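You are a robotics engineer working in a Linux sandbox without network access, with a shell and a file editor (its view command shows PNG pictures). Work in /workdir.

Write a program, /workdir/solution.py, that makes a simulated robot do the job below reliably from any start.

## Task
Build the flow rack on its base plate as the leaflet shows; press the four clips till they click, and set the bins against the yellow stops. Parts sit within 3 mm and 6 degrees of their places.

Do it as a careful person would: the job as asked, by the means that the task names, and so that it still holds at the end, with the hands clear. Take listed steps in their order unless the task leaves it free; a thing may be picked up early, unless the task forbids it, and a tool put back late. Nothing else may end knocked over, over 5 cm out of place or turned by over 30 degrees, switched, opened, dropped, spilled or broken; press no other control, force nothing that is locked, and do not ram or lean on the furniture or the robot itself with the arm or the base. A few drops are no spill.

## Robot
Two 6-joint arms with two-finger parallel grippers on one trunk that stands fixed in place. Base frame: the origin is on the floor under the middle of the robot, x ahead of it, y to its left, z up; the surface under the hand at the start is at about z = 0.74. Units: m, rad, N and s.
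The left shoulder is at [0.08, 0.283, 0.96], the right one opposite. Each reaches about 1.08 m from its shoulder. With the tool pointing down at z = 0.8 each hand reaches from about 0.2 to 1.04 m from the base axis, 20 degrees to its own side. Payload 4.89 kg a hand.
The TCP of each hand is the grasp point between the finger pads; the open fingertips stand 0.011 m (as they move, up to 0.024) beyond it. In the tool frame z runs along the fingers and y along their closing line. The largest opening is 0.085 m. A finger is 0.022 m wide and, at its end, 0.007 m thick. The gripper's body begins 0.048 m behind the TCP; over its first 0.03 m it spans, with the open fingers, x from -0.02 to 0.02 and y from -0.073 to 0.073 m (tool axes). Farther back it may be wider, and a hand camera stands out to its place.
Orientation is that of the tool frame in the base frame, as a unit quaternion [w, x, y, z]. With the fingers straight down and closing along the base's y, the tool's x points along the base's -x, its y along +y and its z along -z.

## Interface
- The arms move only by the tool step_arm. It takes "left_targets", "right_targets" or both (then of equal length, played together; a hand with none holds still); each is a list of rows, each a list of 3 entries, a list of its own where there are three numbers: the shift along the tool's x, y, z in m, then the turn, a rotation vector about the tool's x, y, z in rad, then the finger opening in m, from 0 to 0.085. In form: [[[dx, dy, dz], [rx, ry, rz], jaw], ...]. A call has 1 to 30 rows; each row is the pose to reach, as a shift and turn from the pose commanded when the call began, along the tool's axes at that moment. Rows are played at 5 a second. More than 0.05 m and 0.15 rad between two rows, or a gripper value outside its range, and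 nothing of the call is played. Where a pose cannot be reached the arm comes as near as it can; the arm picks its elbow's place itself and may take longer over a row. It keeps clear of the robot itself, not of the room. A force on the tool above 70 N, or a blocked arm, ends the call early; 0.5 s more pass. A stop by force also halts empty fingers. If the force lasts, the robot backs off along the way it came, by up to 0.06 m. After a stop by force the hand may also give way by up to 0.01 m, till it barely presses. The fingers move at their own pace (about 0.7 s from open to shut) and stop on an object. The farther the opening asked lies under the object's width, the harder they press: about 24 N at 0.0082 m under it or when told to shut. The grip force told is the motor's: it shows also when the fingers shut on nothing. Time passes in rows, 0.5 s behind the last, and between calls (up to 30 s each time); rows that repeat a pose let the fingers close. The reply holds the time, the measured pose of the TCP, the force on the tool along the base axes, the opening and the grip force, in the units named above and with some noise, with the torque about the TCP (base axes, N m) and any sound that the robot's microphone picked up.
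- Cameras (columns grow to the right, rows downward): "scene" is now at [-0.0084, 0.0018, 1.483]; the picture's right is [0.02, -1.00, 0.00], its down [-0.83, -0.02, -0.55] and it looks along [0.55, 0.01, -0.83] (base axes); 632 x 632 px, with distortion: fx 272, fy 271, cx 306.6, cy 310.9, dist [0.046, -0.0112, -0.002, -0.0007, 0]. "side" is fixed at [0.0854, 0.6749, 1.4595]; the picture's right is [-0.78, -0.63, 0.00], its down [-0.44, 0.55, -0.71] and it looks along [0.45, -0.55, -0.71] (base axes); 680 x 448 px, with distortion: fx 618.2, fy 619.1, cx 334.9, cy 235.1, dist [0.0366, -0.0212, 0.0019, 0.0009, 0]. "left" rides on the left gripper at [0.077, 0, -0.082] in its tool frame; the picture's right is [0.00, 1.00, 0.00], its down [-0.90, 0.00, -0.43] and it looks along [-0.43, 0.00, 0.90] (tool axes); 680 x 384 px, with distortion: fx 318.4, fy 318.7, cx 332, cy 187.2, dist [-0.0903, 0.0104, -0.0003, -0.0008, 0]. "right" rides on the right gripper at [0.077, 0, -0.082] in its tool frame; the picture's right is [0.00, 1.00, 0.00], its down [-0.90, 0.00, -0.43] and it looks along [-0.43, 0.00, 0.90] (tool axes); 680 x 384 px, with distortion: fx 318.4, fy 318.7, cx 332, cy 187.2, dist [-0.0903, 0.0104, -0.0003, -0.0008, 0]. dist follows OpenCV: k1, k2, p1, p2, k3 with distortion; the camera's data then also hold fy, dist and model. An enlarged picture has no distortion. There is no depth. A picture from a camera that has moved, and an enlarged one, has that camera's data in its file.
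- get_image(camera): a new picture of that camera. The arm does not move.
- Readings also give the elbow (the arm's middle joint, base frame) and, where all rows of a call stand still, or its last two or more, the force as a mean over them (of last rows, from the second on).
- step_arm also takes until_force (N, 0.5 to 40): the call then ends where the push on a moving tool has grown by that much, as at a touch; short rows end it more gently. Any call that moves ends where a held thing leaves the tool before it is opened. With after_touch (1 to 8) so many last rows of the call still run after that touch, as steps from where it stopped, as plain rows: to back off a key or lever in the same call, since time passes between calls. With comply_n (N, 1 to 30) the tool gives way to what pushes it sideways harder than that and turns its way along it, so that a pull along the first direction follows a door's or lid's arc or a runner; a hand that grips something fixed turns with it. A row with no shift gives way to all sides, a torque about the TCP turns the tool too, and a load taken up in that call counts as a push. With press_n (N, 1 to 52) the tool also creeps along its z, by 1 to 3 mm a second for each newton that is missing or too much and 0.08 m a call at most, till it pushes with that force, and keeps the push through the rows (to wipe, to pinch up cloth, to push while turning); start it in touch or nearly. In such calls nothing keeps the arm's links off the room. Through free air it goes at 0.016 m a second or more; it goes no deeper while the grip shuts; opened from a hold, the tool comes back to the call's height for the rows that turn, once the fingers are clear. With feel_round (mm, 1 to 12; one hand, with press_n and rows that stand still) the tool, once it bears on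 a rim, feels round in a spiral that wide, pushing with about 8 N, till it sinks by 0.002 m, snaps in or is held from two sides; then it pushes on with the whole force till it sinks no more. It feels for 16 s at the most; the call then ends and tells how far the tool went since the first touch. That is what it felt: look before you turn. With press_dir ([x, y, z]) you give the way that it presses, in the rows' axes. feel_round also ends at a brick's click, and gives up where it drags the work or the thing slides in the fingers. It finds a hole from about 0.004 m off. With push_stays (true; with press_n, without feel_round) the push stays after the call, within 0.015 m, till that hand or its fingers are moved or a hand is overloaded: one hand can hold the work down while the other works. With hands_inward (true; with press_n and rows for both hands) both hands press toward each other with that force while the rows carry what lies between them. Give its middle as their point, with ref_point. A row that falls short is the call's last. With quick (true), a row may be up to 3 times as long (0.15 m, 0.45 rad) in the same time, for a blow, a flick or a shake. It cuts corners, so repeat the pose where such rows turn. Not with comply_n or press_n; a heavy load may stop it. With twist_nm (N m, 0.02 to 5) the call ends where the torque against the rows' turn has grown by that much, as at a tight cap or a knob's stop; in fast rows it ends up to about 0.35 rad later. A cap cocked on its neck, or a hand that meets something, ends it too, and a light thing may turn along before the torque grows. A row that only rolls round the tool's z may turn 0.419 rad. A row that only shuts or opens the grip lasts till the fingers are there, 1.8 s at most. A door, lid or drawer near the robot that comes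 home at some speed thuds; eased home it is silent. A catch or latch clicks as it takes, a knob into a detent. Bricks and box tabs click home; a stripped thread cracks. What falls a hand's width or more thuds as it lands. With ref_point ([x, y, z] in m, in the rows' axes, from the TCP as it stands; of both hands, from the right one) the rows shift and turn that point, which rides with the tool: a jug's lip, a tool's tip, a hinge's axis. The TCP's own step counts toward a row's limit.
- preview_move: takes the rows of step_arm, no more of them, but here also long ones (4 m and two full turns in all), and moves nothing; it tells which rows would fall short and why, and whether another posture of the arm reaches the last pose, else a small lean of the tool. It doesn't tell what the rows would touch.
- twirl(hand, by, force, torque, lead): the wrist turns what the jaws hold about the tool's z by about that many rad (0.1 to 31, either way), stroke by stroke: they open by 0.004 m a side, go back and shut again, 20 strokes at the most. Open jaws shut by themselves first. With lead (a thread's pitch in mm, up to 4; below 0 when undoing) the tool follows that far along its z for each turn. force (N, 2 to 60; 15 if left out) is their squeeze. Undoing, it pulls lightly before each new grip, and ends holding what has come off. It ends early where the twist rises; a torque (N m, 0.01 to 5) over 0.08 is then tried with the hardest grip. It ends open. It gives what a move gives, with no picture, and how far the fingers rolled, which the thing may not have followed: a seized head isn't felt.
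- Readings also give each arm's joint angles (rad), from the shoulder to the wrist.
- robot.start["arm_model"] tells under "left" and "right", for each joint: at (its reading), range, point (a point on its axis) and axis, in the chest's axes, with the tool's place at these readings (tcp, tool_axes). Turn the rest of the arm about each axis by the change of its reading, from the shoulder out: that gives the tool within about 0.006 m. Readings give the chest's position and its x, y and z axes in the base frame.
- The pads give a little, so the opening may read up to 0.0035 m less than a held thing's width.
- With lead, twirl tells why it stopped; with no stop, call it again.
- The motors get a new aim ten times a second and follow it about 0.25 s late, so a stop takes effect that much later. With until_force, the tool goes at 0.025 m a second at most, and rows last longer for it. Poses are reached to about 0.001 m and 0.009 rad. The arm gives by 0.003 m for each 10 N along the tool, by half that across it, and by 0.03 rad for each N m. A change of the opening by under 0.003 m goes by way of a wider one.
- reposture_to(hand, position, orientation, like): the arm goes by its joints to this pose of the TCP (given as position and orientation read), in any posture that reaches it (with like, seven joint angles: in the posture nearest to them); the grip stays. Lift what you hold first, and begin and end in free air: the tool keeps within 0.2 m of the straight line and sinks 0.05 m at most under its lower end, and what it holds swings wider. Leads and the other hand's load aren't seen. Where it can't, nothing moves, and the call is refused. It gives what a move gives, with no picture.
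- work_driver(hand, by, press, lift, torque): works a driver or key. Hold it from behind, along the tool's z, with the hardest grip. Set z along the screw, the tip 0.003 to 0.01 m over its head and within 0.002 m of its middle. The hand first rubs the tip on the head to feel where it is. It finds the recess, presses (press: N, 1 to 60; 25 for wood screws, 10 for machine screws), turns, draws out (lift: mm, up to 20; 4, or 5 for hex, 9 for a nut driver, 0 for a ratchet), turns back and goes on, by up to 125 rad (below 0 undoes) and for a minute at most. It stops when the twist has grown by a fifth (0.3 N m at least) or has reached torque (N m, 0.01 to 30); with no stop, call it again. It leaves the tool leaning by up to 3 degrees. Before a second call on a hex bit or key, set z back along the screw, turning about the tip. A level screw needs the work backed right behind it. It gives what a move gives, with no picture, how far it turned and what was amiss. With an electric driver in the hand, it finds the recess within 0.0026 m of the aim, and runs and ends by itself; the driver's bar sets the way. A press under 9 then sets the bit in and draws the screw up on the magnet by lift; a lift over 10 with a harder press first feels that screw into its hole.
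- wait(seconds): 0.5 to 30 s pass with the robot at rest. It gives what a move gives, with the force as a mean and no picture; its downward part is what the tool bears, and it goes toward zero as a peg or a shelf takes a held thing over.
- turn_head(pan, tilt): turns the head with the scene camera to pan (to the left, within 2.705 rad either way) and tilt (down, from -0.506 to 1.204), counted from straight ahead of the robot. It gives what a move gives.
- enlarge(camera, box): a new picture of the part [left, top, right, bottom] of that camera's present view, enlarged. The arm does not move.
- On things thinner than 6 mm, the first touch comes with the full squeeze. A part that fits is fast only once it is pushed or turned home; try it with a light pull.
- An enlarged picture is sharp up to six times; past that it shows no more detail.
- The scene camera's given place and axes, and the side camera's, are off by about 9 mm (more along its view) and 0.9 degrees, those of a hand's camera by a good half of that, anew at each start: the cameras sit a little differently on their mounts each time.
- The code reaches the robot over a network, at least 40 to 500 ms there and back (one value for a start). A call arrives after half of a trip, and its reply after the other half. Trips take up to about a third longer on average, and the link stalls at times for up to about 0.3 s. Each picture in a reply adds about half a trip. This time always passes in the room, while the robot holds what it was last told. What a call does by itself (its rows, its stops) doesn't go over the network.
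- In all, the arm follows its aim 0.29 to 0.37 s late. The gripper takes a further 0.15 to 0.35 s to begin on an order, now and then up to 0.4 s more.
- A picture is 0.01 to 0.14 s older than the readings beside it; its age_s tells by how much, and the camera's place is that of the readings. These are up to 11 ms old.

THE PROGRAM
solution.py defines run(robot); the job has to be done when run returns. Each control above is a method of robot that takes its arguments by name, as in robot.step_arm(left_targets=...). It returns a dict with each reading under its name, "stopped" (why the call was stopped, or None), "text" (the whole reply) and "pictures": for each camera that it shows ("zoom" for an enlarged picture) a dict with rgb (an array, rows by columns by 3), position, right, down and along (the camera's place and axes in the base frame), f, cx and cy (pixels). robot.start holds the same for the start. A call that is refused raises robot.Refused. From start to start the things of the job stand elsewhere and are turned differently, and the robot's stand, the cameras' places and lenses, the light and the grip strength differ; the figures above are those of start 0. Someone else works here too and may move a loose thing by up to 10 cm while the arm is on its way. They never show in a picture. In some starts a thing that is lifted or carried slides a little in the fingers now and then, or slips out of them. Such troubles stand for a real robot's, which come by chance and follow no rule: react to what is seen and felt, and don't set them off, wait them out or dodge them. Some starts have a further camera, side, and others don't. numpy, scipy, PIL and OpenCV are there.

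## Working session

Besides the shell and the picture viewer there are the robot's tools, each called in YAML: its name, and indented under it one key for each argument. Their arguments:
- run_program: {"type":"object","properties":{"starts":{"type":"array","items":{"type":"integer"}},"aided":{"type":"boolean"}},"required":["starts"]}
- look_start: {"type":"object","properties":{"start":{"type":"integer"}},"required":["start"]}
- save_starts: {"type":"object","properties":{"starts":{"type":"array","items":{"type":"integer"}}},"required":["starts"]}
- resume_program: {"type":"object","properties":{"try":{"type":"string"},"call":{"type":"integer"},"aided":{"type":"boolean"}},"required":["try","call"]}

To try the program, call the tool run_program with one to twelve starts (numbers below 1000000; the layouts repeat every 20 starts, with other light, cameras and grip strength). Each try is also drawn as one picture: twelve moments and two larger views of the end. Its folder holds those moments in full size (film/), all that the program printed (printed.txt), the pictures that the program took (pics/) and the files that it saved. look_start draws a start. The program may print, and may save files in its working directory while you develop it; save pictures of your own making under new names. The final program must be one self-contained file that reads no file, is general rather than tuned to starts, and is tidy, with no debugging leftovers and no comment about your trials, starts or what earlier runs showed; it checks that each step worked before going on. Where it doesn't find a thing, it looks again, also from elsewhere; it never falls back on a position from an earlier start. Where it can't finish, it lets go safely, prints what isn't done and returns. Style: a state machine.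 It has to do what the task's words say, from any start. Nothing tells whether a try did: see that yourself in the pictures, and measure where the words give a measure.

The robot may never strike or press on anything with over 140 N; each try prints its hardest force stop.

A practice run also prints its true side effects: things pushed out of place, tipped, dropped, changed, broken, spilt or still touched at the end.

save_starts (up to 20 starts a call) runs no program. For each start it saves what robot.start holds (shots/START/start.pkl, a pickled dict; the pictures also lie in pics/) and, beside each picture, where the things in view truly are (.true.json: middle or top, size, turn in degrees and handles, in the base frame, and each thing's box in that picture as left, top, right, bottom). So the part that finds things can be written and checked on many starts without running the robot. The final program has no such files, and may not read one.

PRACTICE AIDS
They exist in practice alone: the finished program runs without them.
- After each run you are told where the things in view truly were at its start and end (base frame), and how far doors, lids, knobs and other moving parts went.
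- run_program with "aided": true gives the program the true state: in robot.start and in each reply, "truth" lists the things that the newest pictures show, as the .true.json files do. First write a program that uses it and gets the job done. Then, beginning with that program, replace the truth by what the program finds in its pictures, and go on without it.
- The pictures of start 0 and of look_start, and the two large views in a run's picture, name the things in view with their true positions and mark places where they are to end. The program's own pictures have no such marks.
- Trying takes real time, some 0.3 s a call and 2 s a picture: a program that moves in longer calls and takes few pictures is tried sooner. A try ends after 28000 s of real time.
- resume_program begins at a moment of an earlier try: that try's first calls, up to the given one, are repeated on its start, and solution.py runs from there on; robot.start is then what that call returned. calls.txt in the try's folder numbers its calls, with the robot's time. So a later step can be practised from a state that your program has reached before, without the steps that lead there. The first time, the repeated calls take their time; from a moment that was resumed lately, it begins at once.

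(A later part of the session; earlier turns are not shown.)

View /tmp/a.png

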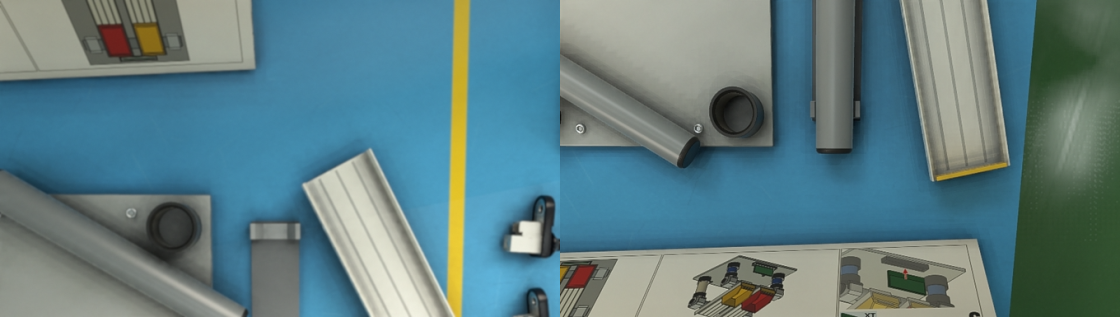

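```bash
cd /workdir; wc -l src/*.py; cat src/h_job.py
```

```text
   263 src/a_geometry.py
   105 src/b_models.py
   178 src/c_kinds.py
   390 src/d_vision.py
   170 src/e_arm.py
   257 src/f_bench.py
   327 src/g_planner.py
   471 src/h_job.py
   120 src/z_dev.py
  2281 total


# ------------------------------------------------------------------------------- the state machine

TABLE_HEIGHT = 0.74
HEAD_TURNS = ((0, 0.9), (-0.5, 0.9), (0.5, 0.9))
CALIBRATION_VIEWS = ((-1.6, 0.15, 0), (0, 0.45, 0.12), (0, -0.1, -0.12), (1.6, 0.15, 0))
SURVEY_POINTS = ((0.11, 0.15), (-0.06, 0.13), (-0.22, 0.15), (-0.22, -0.17), (-0.06, -0.15), (0.11, -0.17))
GAZES = [-Z] + [turned(turn(Z, side) @ turn(Y, slant), -Z) for slant in (0.35, 0.65) for side in FULL_CIRCLE[::3]]
WIGGLES = np.array([(0, 0, 0), (0, 0, 0), (1.5, 0, 0), (-1.5, 0, 0), (0, 1.5, 0), (0, -1.5, 0)]) * MM
IN_FINGERS = (0.015, 0.0005, 0.015, 0, 0.3, 0.02)
SLIDES = list(itertools.product((0, -5 * MM, 5 * MM), (0, 6 * MM, 12 * MM, -6 * MM), (0, -0.12, 0.12)))
LEAST_SLIDE = (1.4 * MM, 4 * MM, 1.6 * DEG)  # Across the line of sight, along it, and as a turn.
MOST_ROUNDS, MOST_SURVEYS, MOST_HALTS = 16, 4, 80


class State(Enum):
    FIND_PLATE = auto()
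    CALIBRATE = auto()
    SURVEY = auto()
    CHOOSE = auto()
    APPROACH = auto()
    GRASP = auto()
    CARRY = auto()
    ALIGN = auto()
    SEAT = auto()
    RELEASE = auto()
    PRESS = auto()
    VERIFY = auto()
    SHOVE = auto()
    RECOVER = auto()
    SEARCH = auto()
    INSPECT = auto()
    WITHDRAW = auto()
    END = auto()


class Job:
    """The state machine. Each state is a method of the same name that returns the next state."""

    def __init__(self, robot):
        self.robot = robot
        self.arms = [Arm(robot, "left"), Arm(robot, "right")]
        self.bench = None
        self.planner = None
        self.plan = None
        self.load = None
        self.trouble_spots = []
        self.gazes = []
        self.rounds = Counter()
        self.surveys = Counter()
        self.seatings = 0

    def run(self):
        state, halts = State.FIND_PLATE, 0
        while state is not State.END and halts < MOST_HALTS + 5:
            try:
                state = getattr(self, state.name.lower())()
            except (Halted, self.robot.Refused) as trouble:
                print(f"{self.place or 'rack'}, {state.name.lower()}: {trouble}")
                halts += 1
                state = State.RECOVER if halts < MOST_HALTS else State.WITHDRAW
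        undone = [str(place) for place in PLACES if not self.bench or place not in self.bench.placed]
        print(f"Not done: {', '.join(undone)}." if undone else "The flow rack is built.")

    @property
    def place(self):
        """The first place in the leaflet's order that is still empty."""
        return self.bench and first_of(place for place in PLACES if place not in self.bench.placed)

    # Moving and looking

    def engage(self, arm):
        """Gives the bench to one arm; the other goes to rest."""
        for other in self.arms:
            if other is not arm and not other.resting:
                self.travel(other.rest, other)
        self.arm = arm or self.arm

    def way_to(self, tool, arm):
        """A route to the pose that the robot can follow, or None."""
        routes = (self.planner.route(arm, tool, self.load, extra) for extra in (0, 0.04, 0.1))
        return first_of(route for route in routes if arm.can_follow(route))

    def travel(self, tool, arm=None):
        arm = arm or self.arm
        if not (route := self.way_to(tool, arm)):
            raise Halted("there is no route in reach")
        arm.follow(route)

    def go_to_best(self, options):
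        """Goes to the cheapest of the options (cost, arm, tool pose) that is in reach, if any."""
        options = [(cost + arm.strain(tool) + arm.resting, arm, tool) for cost, arm, tool in options]
        for cost, arm, tool in sorted(options, key=lambda option: option[0])[:60]:
            if np.isfinite(cost) and self.planner.is_free(arm, tool):
                self.engage(arm)
                if route := self.way_to(tool, arm):
                    arm.follow(route)
                    return True
        return False

    def view_from(self, options, outline):
        """Views of the outline from the best of the options: one, or none if all are out of reach."""
        if not self.go_to_best(options):
            return []
        if self.arm.jaw < OPEN:
            self.arm.set_jaw(OPEN)
        return [self.arm.view(outline)]

    def look(self, point, heading, slant, outline, arms=None):
        """Views of the outline from well above the point, with about the given heading and slant."""
        return self.view_from(
            [(15 * abs(more), arm, lookout(point, arm.outward_gaze(point, slant + more), 0.41, heading + about))
             for arm in arms or self.arms for more in (0, 0.15, -0.15, 0.3, -0.3, 0.5)
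             for about in ((0,) if arms else (0, np.pi))], outline)

    def look_closely(self, point, radius, count=2):
        """Views of the point from sides where little hides it, each unlike the ones before."""
        def cost(gaze):
            sameness = [ramp(length(gaze - other), 0.75, 0.1) / age for age, other in enumerate(self.gazes[:4], 1)]
            return 15 * self.bench.hidden(around(point + 0.01 * Z, 0.012), point - 0.33 * gaze) + 8 * sum(sameness)

        views = []
        for _ in range(count):
            options = [(price, arm, lookout(point, gaze, 0.33, heading)) for gaze, price in zip(GAZES, map(cost, GAZES))
                       for arm in self.arms for heading in FULL_CIRCLE[::3]]
            for view in self.view_from(options, around([point - 0.02 * Z, point + 0.02 * Z], radius)):
                self.gazes.insert(0, unit(point - view.eye))
                views.append(view)
        return views

    def scene_view(self, camera_pose, points):
        picture = enlarged(self.robot, "scene", camera_pose, points)
        return View(picture, camera_pose_of(picture))

    # Getting to know the bench

    def find_plate(self):
        for arm in self.arms:
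            if not arm.resting:
                raised = shifted(arm.aim, (arm.rest[2, 3] - arm.aim[2, 3]) * Z)
                arm.follow(line(arm.aim, raised, FAST) + arm.swing(raised, arm.rest))
        picture = self.robot.start["pictures"]["scene"]
        for head in (None, *HEAD_TURNS):
            if head:
                self.robot.turn_head(pan=head[0], tilt=head[1])
                picture = self.robot.get_image(camera="scene")["pictures"]["scene"]
            wide = self.scene_view(camera_pose_of(picture), around((0.65, 0, TABLE_HEIGHT), 0.55))
            for find in spot_plate(wide, TABLE_HEIGHT):
                close = self.scene_view(wide.pose, around([find.position, find.position + 0.2 * Z], 0.42))
                plate = fit_plate(close, find, np.arange(4) * np.pi / 2)
                if plate.score > SURE:
                    self.bench = Bench(plate.standing_on(TABLE_HEIGHT))
                    self.bench.find_leaflet(close, plate.pose)
                    self.planner = Planner(self.bench, self.arms)
                    return State.CALIBRATE
        return State.END

    def calibrate(self):
        bench, sightings = self.bench, []
        plate = bench.plate
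        for arm in self.arms:
            bearing = arm.bearing(plate.position)
            for turn_by, slant, aside in CALIBRATION_VIEWS:
                point = plate.position + turned(turn(Z, bearing), aside * Y)
                for view in self.look(point, bearing + turn_by, slant, around(plate.corners, 0.03), [arm]):
                    seen = fit_plate(view, plate, [0] if sightings else np.arange(4) * np.pi / 2)
                    if seen.score > DOUBTFUL:
                        sightings.append((arm, view, seen.pose))
                        plate = seen
        if min(sum(arm is other for other, _, _ in sightings) for arm in self.arms) < 3:
            self.bench = None
            raise Halted("the hand cameras do not see the base plate well enough")
        plate = calibrated(plate, sightings, (1.5, 2, 1, 0.7))
        bench.leaflet = bench.leaflet.at(plate.pose @ inverse(bench.frame) @ bench.leaflet.pose)
        bench.plate = plate
        return State.SURVEY

    def survey(self):
        bench, slant = self.bench, (0.1, 0.4, -0.25)[self.surveys[self.place] % 3]
        first, views = not self.surveys, []
        self.surveys[self.place] += 1
        for x, y in SURVEY_POINTS[::self.arm.outward]:
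            outline = moved(bench.frame, box((-115, 115), (-205, 205), (0,)) + (x, y, 0))
            views += self.look(outline.mean(0), heading_of(bench.frame), slant, outline)
        if first:
            bench.leaflet = fit(bench.leaflet, views, ON_LEVEL, bench.things(without=bench.leaflet), (12, 8, 4, 2))
            bench.find_kit(views)
            return State.SURVEY if bench.lacking() else State.CHOOSE
        self.take_stock(views + self.look_closely(bench.plate.position + 0.03 * Z, 0.17, 4))
        return State.CHOOSE

    def take_stock(self, views):
        """Brings the knowledge of the bench up to date with the views, and with closer ones where need be."""
        bench = self.bench
        bench.check_loose(views)
        self.hunt(views)
        for place in PLACES[::-1]:
            if (place in bench.placed and not bench.lacking() and not bench.is_fast(place)
                    and bench.seems_off(place, views)):
                del bench.placed[place]
                self.check_place(place)
                self.hunt(views)

    def hunt(self, views):
        """Examines what the views show of parts that are unaccounted for."""
        for kind in self.bench.lacking():
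            for suspect in self.bench.suspects(kind, views):
                if self.bench.has_room(suspect, 12 * MM):
                    self.examine(suspect)
                if not self.bench.lacking()[kind]:
                    break

    def examine(self, guess, views=()):
        """Counts in the loose part that close views show near the guess, if there is one."""
        views = views or self.look_closely(guess.position, guess.shape.radius + 0.035)
        if part := self.bench.identified(guess, views):
            self.bench.loose.append(part)
            self.bench.searched.clear()

    def check_place(self, place, views=()):
        """Counts a place as filled if the views, or else closer ones, show its part there."""
        bench, wanted = self.bench, self.bench.wanted(place)
        part = bench.measured(place, views)
        if part.score < SURE or not bench.in_place(place, part):
            views = [*views, *self.look_closely(wanted.position, wanted.shape.radius + 0.03)]
            part = bench.measured(place, views)
        if bench.in_place(place, part):
            bench.placed[place] = part
        else:
            print(f"{place}: not seen in its place")
            self.examine(part, views)

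    # Bringing one part to its place

    def choose(self):
        place = self.place
        if place is None:
            return State.INSPECT
        if not any(part.kind is place.kind for part in self.bench.loose):
            return State.SURVEY if self.surveys[place] < MOST_SURVEYS else State.WITHDRAW
        self.rounds[place] += 1
        if self.rounds[place] > MOST_ROUNDS:
            return State.WITHDRAW
        while plan := self.planner.next_plan(place):
            self.engage(plan.arm)
            refused = [tool for tool, way_in in plan.stops if not plan.arm.reaches(visit(tool, way_in))]
            if not refused:
                self.plan, self.trouble_spots = plan, [plan.part.position]
                return State.SHOVE if isinstance(plan, Shove) else State.APPROACH
            self.planner.refusals[plan.arm] += refused
        return State.SURVEY if self.surveys[place] < MOST_SURVEYS else State.WITHDRAW

    def approach(self):
        arm, bench, plan = self.arm, self.bench, self.plan
        arm.jaw = OPEN
        self.travel(backed(plan.pick.tool, STANDOFF))
        view = arm.view(around(plan.part.corners, 0.05))
        if coverage(plan.part, [view], bench.things(without=plan.part)) < 0.4:
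            return State.GRASP
        bench.loose.remove(plan.part)
        seen = best_fit(bench.both_ways(plan.part), [view], ON_LEVEL, bench.things())
        if seen.score < max(0.6 * plan.part.score, DOUBTFUL):
            print(f"{self.place}: the {seen.kind.name} is not where it was")
            return State.SEARCH
        bench.loose.append(seen)
        known = len(bench.loose)
        bench.check_loose([view])
        if len(bench.loose) < known:
            return State.SEARCH
        shift = seen.pose @ inverse(plan.part.pose)
        pick = self.planner.stance(arm, seen.at(shift @ plan.pick.part_pose), plan.hold, bench.things(without=seen),
                                   plan.pick.way_in)
        if not pick or apart(pick.tool, plan.pick.tool)[1] > 10 * DEG:
            return State.CHOOSE
        plan.part, plan.pick = seen, pick
        return State.GRASP

    def grasp(self):
        arm, plan, pick = self.arm, self.plan, self.plan.pick
        self.planner.failures[plan.hold] += 1
        self.bench.loose.remove(plan.part)
        arm.jaw = pick.jaw
        arm.move_to(backed(pick.tool, STANDOFF))
        arm.feel_through(pick.tool, slack=4 * MM)
        if plan.part.top - plan.part.bottom < 5 * MM:
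            self.feel_for_ground()
        x, _, z = moved(inverse(arm.pose), pick.tool[:3, 3])
        arm.set_jaw(max(plan.hold.width - SQUEEZE, SHUT))
        if not (arm.holding and abs(arm.width - plan.hold.width) < 2.5 * MM):
            raise Halted(f"the fingers closed to {arm.width / MM:.0f} mm")
        if pick.way_in:
            arm.feel_through(*(shifted(arm.aim, shift) for shift in pick.way_in[::-1]))
        self.planner.failures[plan.hold] -= 1
        self.load = plan.part.at(pose((x, 0, z)) @ inverse(plan.hold.pose))
        self.seatings, arm.clicked = 0, False
        return State.CARRY

    def feel_for_ground(self):
        """Sets the hand so that the fingertips, which stretch as they close, end on what a flat part lies on."""
        arm = self.arm
        arm.move_to(shifted(arm.aim, 2 * MM * Z))
        arm.move_to(shifted(arm.aim, -0.014 * Z), CREEPING / 2, touch=3)
        arm.move_to(shifted(backed(arm.aim, fingertip(self.plan.hold.width) - fingertip(arm.jaw)), -0.5 * MM * Z))

    def put_tool(self, shift):
        """The tool pose that has the load at a shift from where it is to be left."""
        return shifted(self.plan.put.part_pose, shift) @ inverse(self.load.pose)

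    def carry(self):
        self.travel(self.put_tool(self.plan.target.way_in[0] + HOVER))
        return State.ALIGN

    def follow_slide(self):
        """Looks at the load and takes note if it has slid in the fingers."""
        tool = self.arm.pose
        expected = self.load.at(tool @ self.load.pose)
        view = self.arm.view(around(expected.corners, 0.012))
        guesses = [expected.at(tool @ pose((x, 0, z), angle * Y) @ self.load.pose) for x, z, angle in SLIDES]
        near = best_fit([expected], [view], IN_FINGERS, reaches=(1.2, 0.7), axes=tool)
        far = best_fit(guesses, [view], IN_FINGERS, reaches=(3, 2, 1.2, 0.7), axes=tool)
        seen = far if far.score > 1.1 * near.score else near
        slide = change_between(self.load.pose, inverse(tool) @ seen.pose) * (1, 0, 1, 0, 1, 0)
        ray = unit(self.load.position - CAMERA[:3, 3])
        sizes = length(np.cross(slide[:3], ray)), abs(slide[:3] @ ray), abs(slide[4])
        if seen.score > DOUBTFUL and np.greater(sizes, LEAST_SLIDE).any():
            self.load = seen.at(nudged(self.load.pose, slide))

    def align(self):
        arm, plan = self.arm, self.plan
        self.follow_slide()
        hold = Hold(inverse(self.load.pose), plan.hold.width)
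        put = self.planner.stance(arm, self.load.at(plan.put.part_pose), hold, self.bench.things(), plan.target.way_in)
        if put:
            plan.put = put
        elif plan.target.place and apart(hold.pose, plan.hold.pose)[0] > 2 * MM:
            raise Halted("the part has slid too far in the fingers")
        return State.SEAT

    def seat(self):
        arm, target = self.arm, self.plan.target
        wiggle = turned(self.bench.frame, WIGGLES[self.seatings])
        up = self.bench.wanted(target.place).pose[:3, 2] if target.place else Z
        run_up = target.way_in[-1] - (target.way_in[-1] @ up) * up
        way_in = [arm.aim, *(self.put_tool(shift + wiggle) for shift in target.way_in)]
        near, beyond = (self.put_tool(run_up + wiggle + height * up) for height in (3 * MM, -18 * MM))
        if not arm.follow(path(way_in, GENTLE), touch=5):
            arm.follow(line(arm.aim, near, GENTLE) + line(near, beyond, CREEPING), touch=target.push)
        short = (arm.pose - self.put_tool(run_up))[:3, 3] @ up
        if target.place and short > 3 * MM and not arm.clicked:
            print(f"{self.place}: stopped {short / MM:.0f} mm above its place")
            clear = shifted(arm.aim, max(target.way_in[-1] @ up - short, 0) * up)
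            arm.follow(path([arm.aim, clear, way_in[0]], SLOW))
            self.seatings += 1
            if self.seatings == len(WIGGLES):
                raise Halted("the part does not go in")
            return State.ALIGN
        if length(run_up) > MM:
            arm.move_to(self.put_tool((short + 0.5 * MM) * up), CREEPING, touch=3)
        return State.RELEASE

    def release(self):
        arm, plan, place = self.arm, self.plan, self.plan.target.place
        self.load, self.trouble_spots = None, [plan.put.part_pose[:3, 3]]
        arm.set_jaw(plan.put.jaw)
        arm.move_to(backed(arm.aim, STANDOFF))
        if place:
            return State.PRESS if place.kind is CLIP and not arm.clicked else State.VERIFY
        self.examine(plan.part.at(plan.put.part_pose))
        return State.SEARCH if self.bench.lacking()[plan.part.kind] else State.CHOOSE

    def press(self):
        """Presses a part that stands in its place home, with the shut fingers."""
        wanted = self.bench.wanted(self.place)
        home = np.append(wanted.position[:2], wanted.top + fingertip(SHUT))
        options = [(0, arm, pose(home + 0.04 * Z, (arm.bearing(home) + about) * Z) @ DOWNWARD)
                   for arm in self.arms for about in (0, 1.5, -1.5)]
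        if not self.go_to_best(options):
            raise Halted("no hand can press the part")
        arm = self.arm
        arm.set_jaw(SHUT)
        above, arm.clicked = arm.aim, False
        arm.move_to(shifted(above, -0.06 * Z), GENTLE, touch=1.5 * self.place.push)
        short = arm.pose[2, 3] - home[2]
        arm.move_to(shifted(above, 0.04 * Z))
        arm.set_jaw(OPEN)
        if abs(short) > 2 * MM and not arm.clicked:
            raise Halted(f"the part's top is {short / MM:.0f} mm off")
        return State.VERIFY

    def verify(self):
        bench, place = self.bench, self.place
        if place.kind is CLIP and self.arm.clicked:
            bench.placed[place] = bench.wanted(place)
        else:
            self.check_place(place, [self.arm.view(around(bench.wanted(place).corners, 0.02))])
        if place in bench.placed:
            self.planner.failures.clear()
        return State.SEARCH if place not in bench.placed and bench.lacking() else State.CHOOSE

    # Troubles and the end

    def shove(self):
        arm, plan = self.arm, self.plan
        outside = backed(plan.start, STANDOFF)
        self.travel(outside)
        arm.set_jaw(SHUT)
        self.bench.loose.remove(plan.part)
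        arm.feel_through(plan.start, slack=4 * MM)
        start, self.trouble_spots = arm.aim, [plan.goal.position]
        arm.move_to(plan.end @ inverse(plan.start) @ start, GENTLE, touch=6)
        arm.follow(path([arm.aim, start, outside], SLOW))
        return State.SEARCH

    def let_go(self):
        """Sets down what the hand holds, right where it is, and backs the hand out."""
        arm, self.load = self.arm, None
        if arm.holding:
            with suppress(Halted):
                arm.move_to(shifted(arm.aim, (self.bench.level - arm.aim[2, 3]) * Z), GENTLE, touch=4)
            arm.set_jaw(min(arm.width + 8 * MM, OPEN))
        if self.bench and not self.planner.is_free(arm, arm.pose):
            corners = [(backed(arm.aim, back), STANDOFF - back) for back in np.linspace(STANDOFF, 0, 5)]
            ways = [path([arm.aim, corner, shifted(corner, rise * Z)], SLOW) for corner, rise in corners]
            arm.follow(first_of(filter(arm.can_follow, ways)) or [arm.aim])

    def recover(self):
        arm, plan = self.arm, self.plan
        if self.bench is None:
            return State.FIND_PLATE
        if not self.surveys:
            return State.CALIBRATE
        if self.load:
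            arm.set_jaw(arm.jaw)
            self.trouble_spots.insert(0, moved(arm.pose, self.load.position))
            if arm.holding and plan.target.place:
                plan.put, plan.target = plan.pick, Target(plan.pick.part_pose[None], 0, plan.pick.way_in or (HOVER,))
                self.seatings = 0
                return State.CARRY
        self.let_go()
        return State.SEARCH

    def search(self):
        bench, place = self.bench, self.place
        while self.trouble_spots:
            spot = np.append(self.trouble_spots[0][:2], bench.level + 0.03)
            self.trouble_spots = [other for other in self.trouble_spots if length((other - spot)[:2]) > 0.06]
            views = self.look_closely(spot, 0.15, 3 if length(spot - bench.plate.position) < 0.18 else 2)
            if place and bench.lacking()[place.kind]:
                part = bench.measured(place, views)
                if part.score > SURE and coverage(part, views) > 0.6 and bench.in_place(place, part):
                    return State.PRESS if place.push > 10 else State.VERIFY
            self.take_stock(views)
            if not bench.lacking():
                return State.CHOOSE
        return State.SURVEY if self.surveys[place] < MOST_SURVEYS else State.CHOOSE

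    def inspect(self):
        self.take_stock(self.look_closely(moved(self.bench.frame, np.array([-0.02, 0, 0.11])), 0.13))
        return State.WITHDRAW if self.place is None else State.CHOOSE

    def withdraw(self):
        self.let_go()
        if self.bench:
            self.engage(None)
        return State.END


def run(robot):
    Job(robot).run()
```

```bash
cd /workdir; cat src/g_planner.py
```

```text
# ---------------------------------------------------------------------------------------- planning

STANDOFF = 0.1
HOVER = 0.02 * Z
BERTH = 0.02
FINGER_GAPS = np.array([6, 3.5, 1.5]) * MM
LEAST_GAP = 1.0 * MM
PROBED = np.array([15, 30, 50, 75, 100]) * MM
RISES = np.arange(20, 150, 20) * MM


def first_of(options):
    return next(filter(None, options), None)


def backed(tool, distance):
    return tool @ pose(-distance * Z)


def visit(tool, way_in):
    """The poses that the hand passes as it comes down to a tool pose by the way in, and backs out."""
    shifts = [way_in[0] + 2 * HOVER, way_in[0] + HOVER, *way_in, -5 * MM * Z]
    return [shifted(tool, shift) for shift in shifts] + [backed(tool, distance) for distance in PROBED]


@dataclass
class Target:
    """Where to leave a part: any of the poses, each with a cost, by way of shifts in the base frame."""
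    poses: np.ndarray
    costs: np.ndarray = 0.0
    way_in: tuple = (0.015 * Z,)
    push: float = 3
    place: Place = None


@dataclass
class Stance:
    """The part's pose and the hand's pose and opening where the part is taken or left."""
    part_pose: np.ndarray
    tool: np.ndarray
    jaw: float
    way_in: tuple
    gap: float
    cost: float


@dataclass
class Plan:
    arm: Arm
    part: Thing
    hold: Hold
    pick: Stance
    put: Stance
    target: Target

    @property
    def stops(self):
        """The tool poses that the arm has to reach, each with its way in."""
        return (self.pick.tool, self.pick.way_in or [0 * Z]), (self.put.tool, self.target.way_in)


@dataclass
class Shove:
    """A stroke of the shut fingers, from one tool pose to another, that pushes a part to a goal."""
    arm: Arm
    part: Thing
    start: np.ndarray
    end: np.ndarray
    goal: Thing

    @property
    def stops(self):
        return (self.start, [0 * Z]), (self.end, [0 * Z])


@lru_cache(maxsize=None)
def can_close(kind, hold):
    """Whether the fingers can close to the hold's width without meeting other bits of the part."""
    return gripper(hold.pose, hold.width + 2 * MM).clearance([Thing(kind.shape, UPRIGHT)], MM) > 0.5 * MM


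def leeway(part, things):
    """A test of whether a shift leaves the part out of the things, or no deeper in them than it is."""
    limits = [(thing, part.clearance([thing], 0.5 * MM) - 0.5 * MM) for thing in things if thing is not part]

    def allows(shift):
        there = part.at(shifted(part.pose, shift))
        return all(there.clearance([thing], 0) >= least for thing, least in limits)

    return allows


def way_out(part, things):
    """The shifts that free a part so that it can go straight up, the last first; None if none do."""
    def is_open(way):
        top, lift = way or (0 * Z, 0 * Z)
        return all(map(allows, [*np.linspace(lift, top, 6), *(top + np.outer(RISES, Z))]))

    allows = leeway(part, things)
    sideways = [(lift * Z + turned(turn(Z, heading), distance * X), lift * Z)
                for distance in (0.01, 0.03, 0.06, 0.09) for lift in (0.03, 0.008) for heading in FULL_CIRCLE[::2]]
    return next(filter(is_open, [(), *sideways]), None)


def overreach(hand, part, axes):
    """How far the hand must go back along the x of the axes to stand wholly behind the part."""
    fingers, body = (moved(inverse(axes) @ thing.pose, thing.shape.probes) for thing in (hand, part))
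    x, y, _ = fingers[fingers[:, 2] < part.top + 3 * MM].T
    return x.max() - body[(body[:, 1] > y.min() - 3 * MM) & (body[:, 1] < y.max() + 3 * MM), 0].min()


class Planner:
    """Chooses arms, holds and routes that keep clear of everything on the bench."""

    def __init__(self, bench, arms):
        self.bench = bench
        self.arms = arms
        self.failures = Counter()
        self.refusals = {arm: [] for arm in arms}

    def strain(self, arm, tools):
        """The arm's strain at tool poses; infinite near those that the robot has refused."""
        cost = np.maximum(arm.strain(tools), arm.strain(shifted(tools, STANDOFF * Z)))
        cost += 2 * np.maximum(-tools[..., 2, 0], 0)
        for refused in self.refusals[arm]:
            offsets = length(np.swapaxes(tools - refused, -1, -2))
            cost = np.where((offsets < (0.8, 0.8, 0.15, 0.02)).all(-1), np.inf, cost)
        return cost

    def has_elbow_room(self, arm, tool, things):
        """Whether the wrist's links keep off the table and the things."""
        lowest = min(joint[2] for joint in arm.posture(tool)[3])
        return lowest > self.bench.level + 0.08 and arm.wrist_clear(tool, things)

    def stance(self, arm, part, hold, others, way_in=()):
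        """The best stance for a hold on the part among the others, or None where the hand has no room."""
        tool = part.pose @ hold.pose
        top = way_in[0] if len(way_in) else 0
        loaded = [shifted(tool, shift) for shift in [0 * Z, *way_in, *(top + np.outer(PROBED, Z))]]
        if (gripper(tool, hold.width).bottom < self.bench.level or not self.has_elbow_room(arm, tool, others)
                or any(gripper(p, hold.width).clearance(others, MM) < 0.5 * MM for p in loaded)):
            return None
        best, empty = None, [shifted(tool, 4 * MM * Z)] + [backed(tool, distance) for distance in PROBED]
        least = LEAST_GAP
        for finger_gap in FINGER_GAPS:
            jaw, gap = min(hold.width + 2 * finger_gap, OPEN), finger_gap
            for probed in empty:
                if gap > least:
                    gap = gripper(probed, jaw).clearance(others, gap)
            if gap > least and gripper(tool, jaw).clearance(others, MM) > 0.5 * MM:
                best, least = Stance(part.pose, tool, jaw, way_in, gap, FINGER_GAPS[0] / gap - 1), gap
        return best

    def best_stance(self, arm, part, hold, poses, costs, others, way_in=()):
        """Of the stances for the part at each of the poses, the cheapest."""
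        best = None
        for index in np.argsort(costs)[:24]:
            if costs[index] >= (best.cost if best else np.inf):
                break
            stance = self.stance(arm, part.at(poses[index]), hold, others, way_in)
            if stance:
                stance.cost += costs[index]
                best = stance if best is None or stance.cost < best.cost else best
        return best

    def plan(self, parts, target, things):
        """The cheapest way to bring one of the parts to the target, clear of the things, or None."""
        options, ways_out = [], {part: way_out(part, things) for part in parts}
        for arm, part in itertools.product(self.arms, [part for part in parts if ways_out[part] is not None]):
            poses = part.pose @ part.kind.likenesses
            tools = np.array([hold.pose for hold in part.kind.holds])[:, None]
            picks = self.strain(arm, poses @ tools)
            puts = self.strain(arm, target.poses @ tools) + target.costs
            for hold, pick_costs, put_costs in zip(part.kind.holds, picks, puts):
                base = hold.cost + 0.6 * self.failures[hold] ** 2 + arm.resting
                if hold.cost < MAKESHIFT or not target.place:
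                    options.append((base + pick_costs.min() + put_costs.min(initial=np.inf), base,
                                    arm, part, hold, poses, pick_costs, put_costs))
        best, least = None, np.inf
        for bound, base, arm, part, hold, poses, pick_costs, put_costs in sorted(options, key=lambda o: o[0]):
            if bound >= least:
                break
            others = [thing for thing in things if thing is not part]
            pick = (can_close(part.kind, hold)
                    and self.best_stance(arm, part, hold, poses, pick_costs, others, ways_out[part]))
            put = pick and self.best_stance(arm, part, hold, target.poses, put_costs, others, target.way_in)
            if put and base + pick.cost + put.cost < least:
                best, least = Plan(arm, part, hold, pick, put, target), base + pick.cost + put.cost
        return best

    def place_target(self, place):
        wanted = self.bench.wanted(place).pose
        poses = wanted @ place.kind.likenesses
        return Target(poses, np.zeros(len(poses)), turned(wanted, place.way_in), place.push, place)

    def spare_target(self, part, rest, keep_off):
        """Roomy spots on the bare table where the part could lie in the given way."""
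        bench, others, spots = self.bench, [*self.bench.things(without=part), *keep_off], []
        for (x, y), heading in itertools.product(grid(SPARE_AREA, 0.04), np.arange(0, 360, 45) * DEG):
            there = part.at(bench.frame @ pose((x, y, 0), heading * Z) @ rest).standing_on(bench.level)
            if bench.within(SPARE_AREA, there.corners):
                room, (way, angle) = there.clearance(others, 0.05), deviation(part, there.pose)
                if room > 6 * MM and (way > 0.04 or angle > 30 * DEG):
                    spots.append((0.1 / room + 3 * way + 3 * np.hypot(x, y), there.pose))
        spots += [(0, bench.frame @ cradle) for cradle in part.kind.cradles
                  if part.at(bench.frame @ cradle).clearance([*bench.loose, *keep_off], 0.01) > 3 * MM]
        spots = sorted(spots, key=lambda spot: spot[0])[:150]
        poses = np.array([there @ twin for _, there in spots for twin in part.kind.twins]).reshape(-1, 4, 4)
        return Target(poses, np.repeat([cost for cost, _ in spots], len(part.kind.twins)))

    def set_aside(self, part, keep_off=()):
        """A plan that leaves the part on the bare table in the best of its rests that can be had, or None.

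        Short of upright, it prefers a spot from which the part can be taken on to a better rest.
        """
        onward, others = self.bench.gaps(part.kind), self.bench.things(without=part)
        for rest in part.kind.rests if self.can_lift(part) else ():
            targets = [self.spare_target(part, rest, keep_off)]
            if way_back := self.plan(onward, targets[0], others):
                onward.append(part.at(way_back.put.part_pose))
                targets.insert(rest is UPRIGHT, Target(onward[-1].pose @ part.kind.likenesses))
            if plan := first_of(self.plan([part], target, others) for target in targets):
                return plan
        return None

    def can_lift(self, part, besides=(), gap=0):
        """Whether the part can be taken, with at least this gap round the hand, if more things stood there."""
        aloft = shifted(part.pose, 0.2 * Z) @ part.kind.likenesses
        plan = self.plan([part], Target(aloft), [*self.bench.things(), *besides])
        return plan is not None and plan.pick.gap > gap

    def in_the_way(self, target):
        """The loose parts that lie where a place's part goes in, or that it would shut in."""
        wanted = self.bench.wanted(target.place)
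        passing = [wanted.at(shifted(wanted.pose, shift))
                   for shift in (0 * Z, *target.way_in, target.way_in[0] + 0.03 * Z)]
        return [part for part in self.bench.loose
                if part.clearance(passing, 3 * MM) < 2 * MM
                or (part.clearance([self.bench.plate], 0.02) < 0.01
                    and any(not self.can_lift(part, [wanted], gap) and self.can_lift(part, (), gap)
                            for gap in (3 * MM, 0)))]

    def shoves(self, part, way, distances):
        """The shoves along a direction, by as many of the distances as the hand has room for."""
        def has_room(tool, things):
            return gripper(tool, SHUT).clearance(things, MM) > gap and self.has_elbow_room(arm, tool, things)

        others, ahead, best = self.bench.things(without=part), turn(Z, np.arctan2(way[1], way[0])), []
        leans, height = np.arange(-60, 61, 20) * DEG, part.top - part.bottom
        tools = np.array([shifted(ahead @ pose(rotvec=(x, y, 0)) @ turn(Z, roll) @ DOWNWARD, part.position)
                          for x, y, roll in itertools.product(leans[1:-1], leans, FULL_CIRCLE[::6])])
        tools = backed(tools, fingertip(SHUT))
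        options = [(cost + 200 * rise, arm, tool, rise) for arm in self.arms
                   for cost, tool in zip(self.strain(arm, tools), tools) if np.isfinite(cost)
                   for rise in (min(0.25 * height, 4 * MM), min(0.5 * height, 13 * MM))]
        for _, arm, tool, rise in sorted(options, key=lambda option: option[0]):
            if len(best) == len(distances):
                break
            hand, gap = gripper(tool, SHUT).standing_on(max(part.bottom, self.bench.level) + rise), min(rise, MM) / 2
            start = shifted(hand.pose, -(overreach(hand, part, ahead) + 4 * MM) * way)
            ends = [shifted(start, (distance + 5 * MM) * way) for distance in distances]
            if (has_room(start, others) and has_room(ends[len(best)], others)
                    and np.isfinite(self.strain(arm, np.array([start, *ends]))).all()
                    and all(has_room(backed(start, back), [*others, part]) for back in PROBED)):
                ends = itertools.takewhile(lambda end: has_room(end, others), ends)
                found = [Shove(arm, part, start, end, part.at(shifted(part.pose, distance * way)))
                         for end, distance in zip(ends, distances)]
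                best = max(best, found, key=len)
        return best

    def shove(self, part):
        """A shove that takes a hemmed-in part to where it can be lifted or at least has more room, or None."""
        def room(shove):
            return sum(part.at(shifted(shove.goal.pose, rise * Z)).clearance(others, 0.04) for rise in RISES[::2])

        bench, others, shoves = self.bench, self.bench.things(without=part), []
        if part.clearance(bench.fixtures(), 0) < -3 * MM:
            return None
        allows = leeway(part.at(shifted(part.pose, 2 * MM * Z)), others)
        for way in (turned(bench.frame @ turn(Z, heading), X) for heading in FULL_CIRCLE[::2]):
            distances = itertools.takewhile(lambda distance: allows(distance * way), np.arange(0.015, 0.12, 0.015))
            shoves += [shove for shove in self.shoves(part, way, list(distances))
                       if bench.within(SPARE_AREA, shove.goal.position)]
        shoves.sort(key=room, reverse=True)
        return first_of(shove for shove in shoves if self.can_lift(shove.goal)) or first_of(shoves)

    def free(self, part, keep_off=()):
        """A plan that takes the part to a roomy spot, or else shoves it, or else takes a neighbour away."""
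        neighbours = [other for other in self.bench.loose if other is not part and part.clearance([other], 0.03) < 0.02]
        return (self.set_aside(part, keep_off) or self.shove(part)
                or first_of(self.set_aside(other) for other in sorted(neighbours, key=lambda other: -other.top)))

    def next_plan(self, place):
        """A plan that fills the place, or else one that clears the way for it or frees its part."""
        bench, target, things = self.bench, self.place_target(place), self.bench.things()
        parts = [part for part in bench.loose if part.kind is place.kind]
        blocking = sorted(self.in_the_way(target), key=lambda part: -part.top)
        if len(blocking) == 1 and blocking[0] in parts and (plan := self.plan(blocking, target, things)):
            return plan
        if plan := first_of(self.set_aside(part) for part in blocking) or self.plan(parts, target, things):
            return plan
        if plan := self.plan(parts, target, [thing for thing in things if thing not in bench.loose]):
            hands = [gripper(backed(plan.put.tool, distance), plan.put.jaw) for distance in (0, *PROBED)]
            hindering = [part for part in bench.loose if part.clearance(hands, FINGER_GAPS[0]) < LEAST_GAP]
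            return first_of(self.free(part, hands) for part in hindering + parts)
        return first_of(self.free(part) for part in parts)

    def is_free(self, arm, tool, load=None):
        """Whether the hand and its load, given in the tool's frame, are well above and off everything."""
        things = self.bench.things()
        floor = max([self.bench.level + 0.03] + [part.top for part in self.bench.loose]) + 0.015
        bodies = [gripper(tool, max(arm.width, arm.jaw))] + ([load.at(tool @ load.pose)] if load else [])
        return arm.wrist_clear(tool, things) and all(
            body.bottom > floor and body.clearance(things, BERTH) >= BERTH for body in bodies)

    def route(self, arm, end, load, extra_height):
        """Poses that take the hand up, across and down to end, no higher than need be."""
        step = BRISK if load else FAST
        across = arm.swing(arm.aim, end, 0.9 * step)
        rises = np.arange(0, 0.4, 0.015)
        heights = np.array([tool[2, 3] + next((rise for rise in rises if self.is_free(
            arm, shifted(tool, rise * Z), load)), rises[-1]) for tool in across])
        heights = np.minimum(np.maximum.accumulate(heights), np.maximum.accumulate(heights[::-1])[::-1])
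        heights = maximum_filter1d(heights, 3) + extra_height
        return path([arm.aim, *(shifted(tool, (z - tool[2, 3]) * Z) for tool, z in zip(across, heights)), end], step)
```

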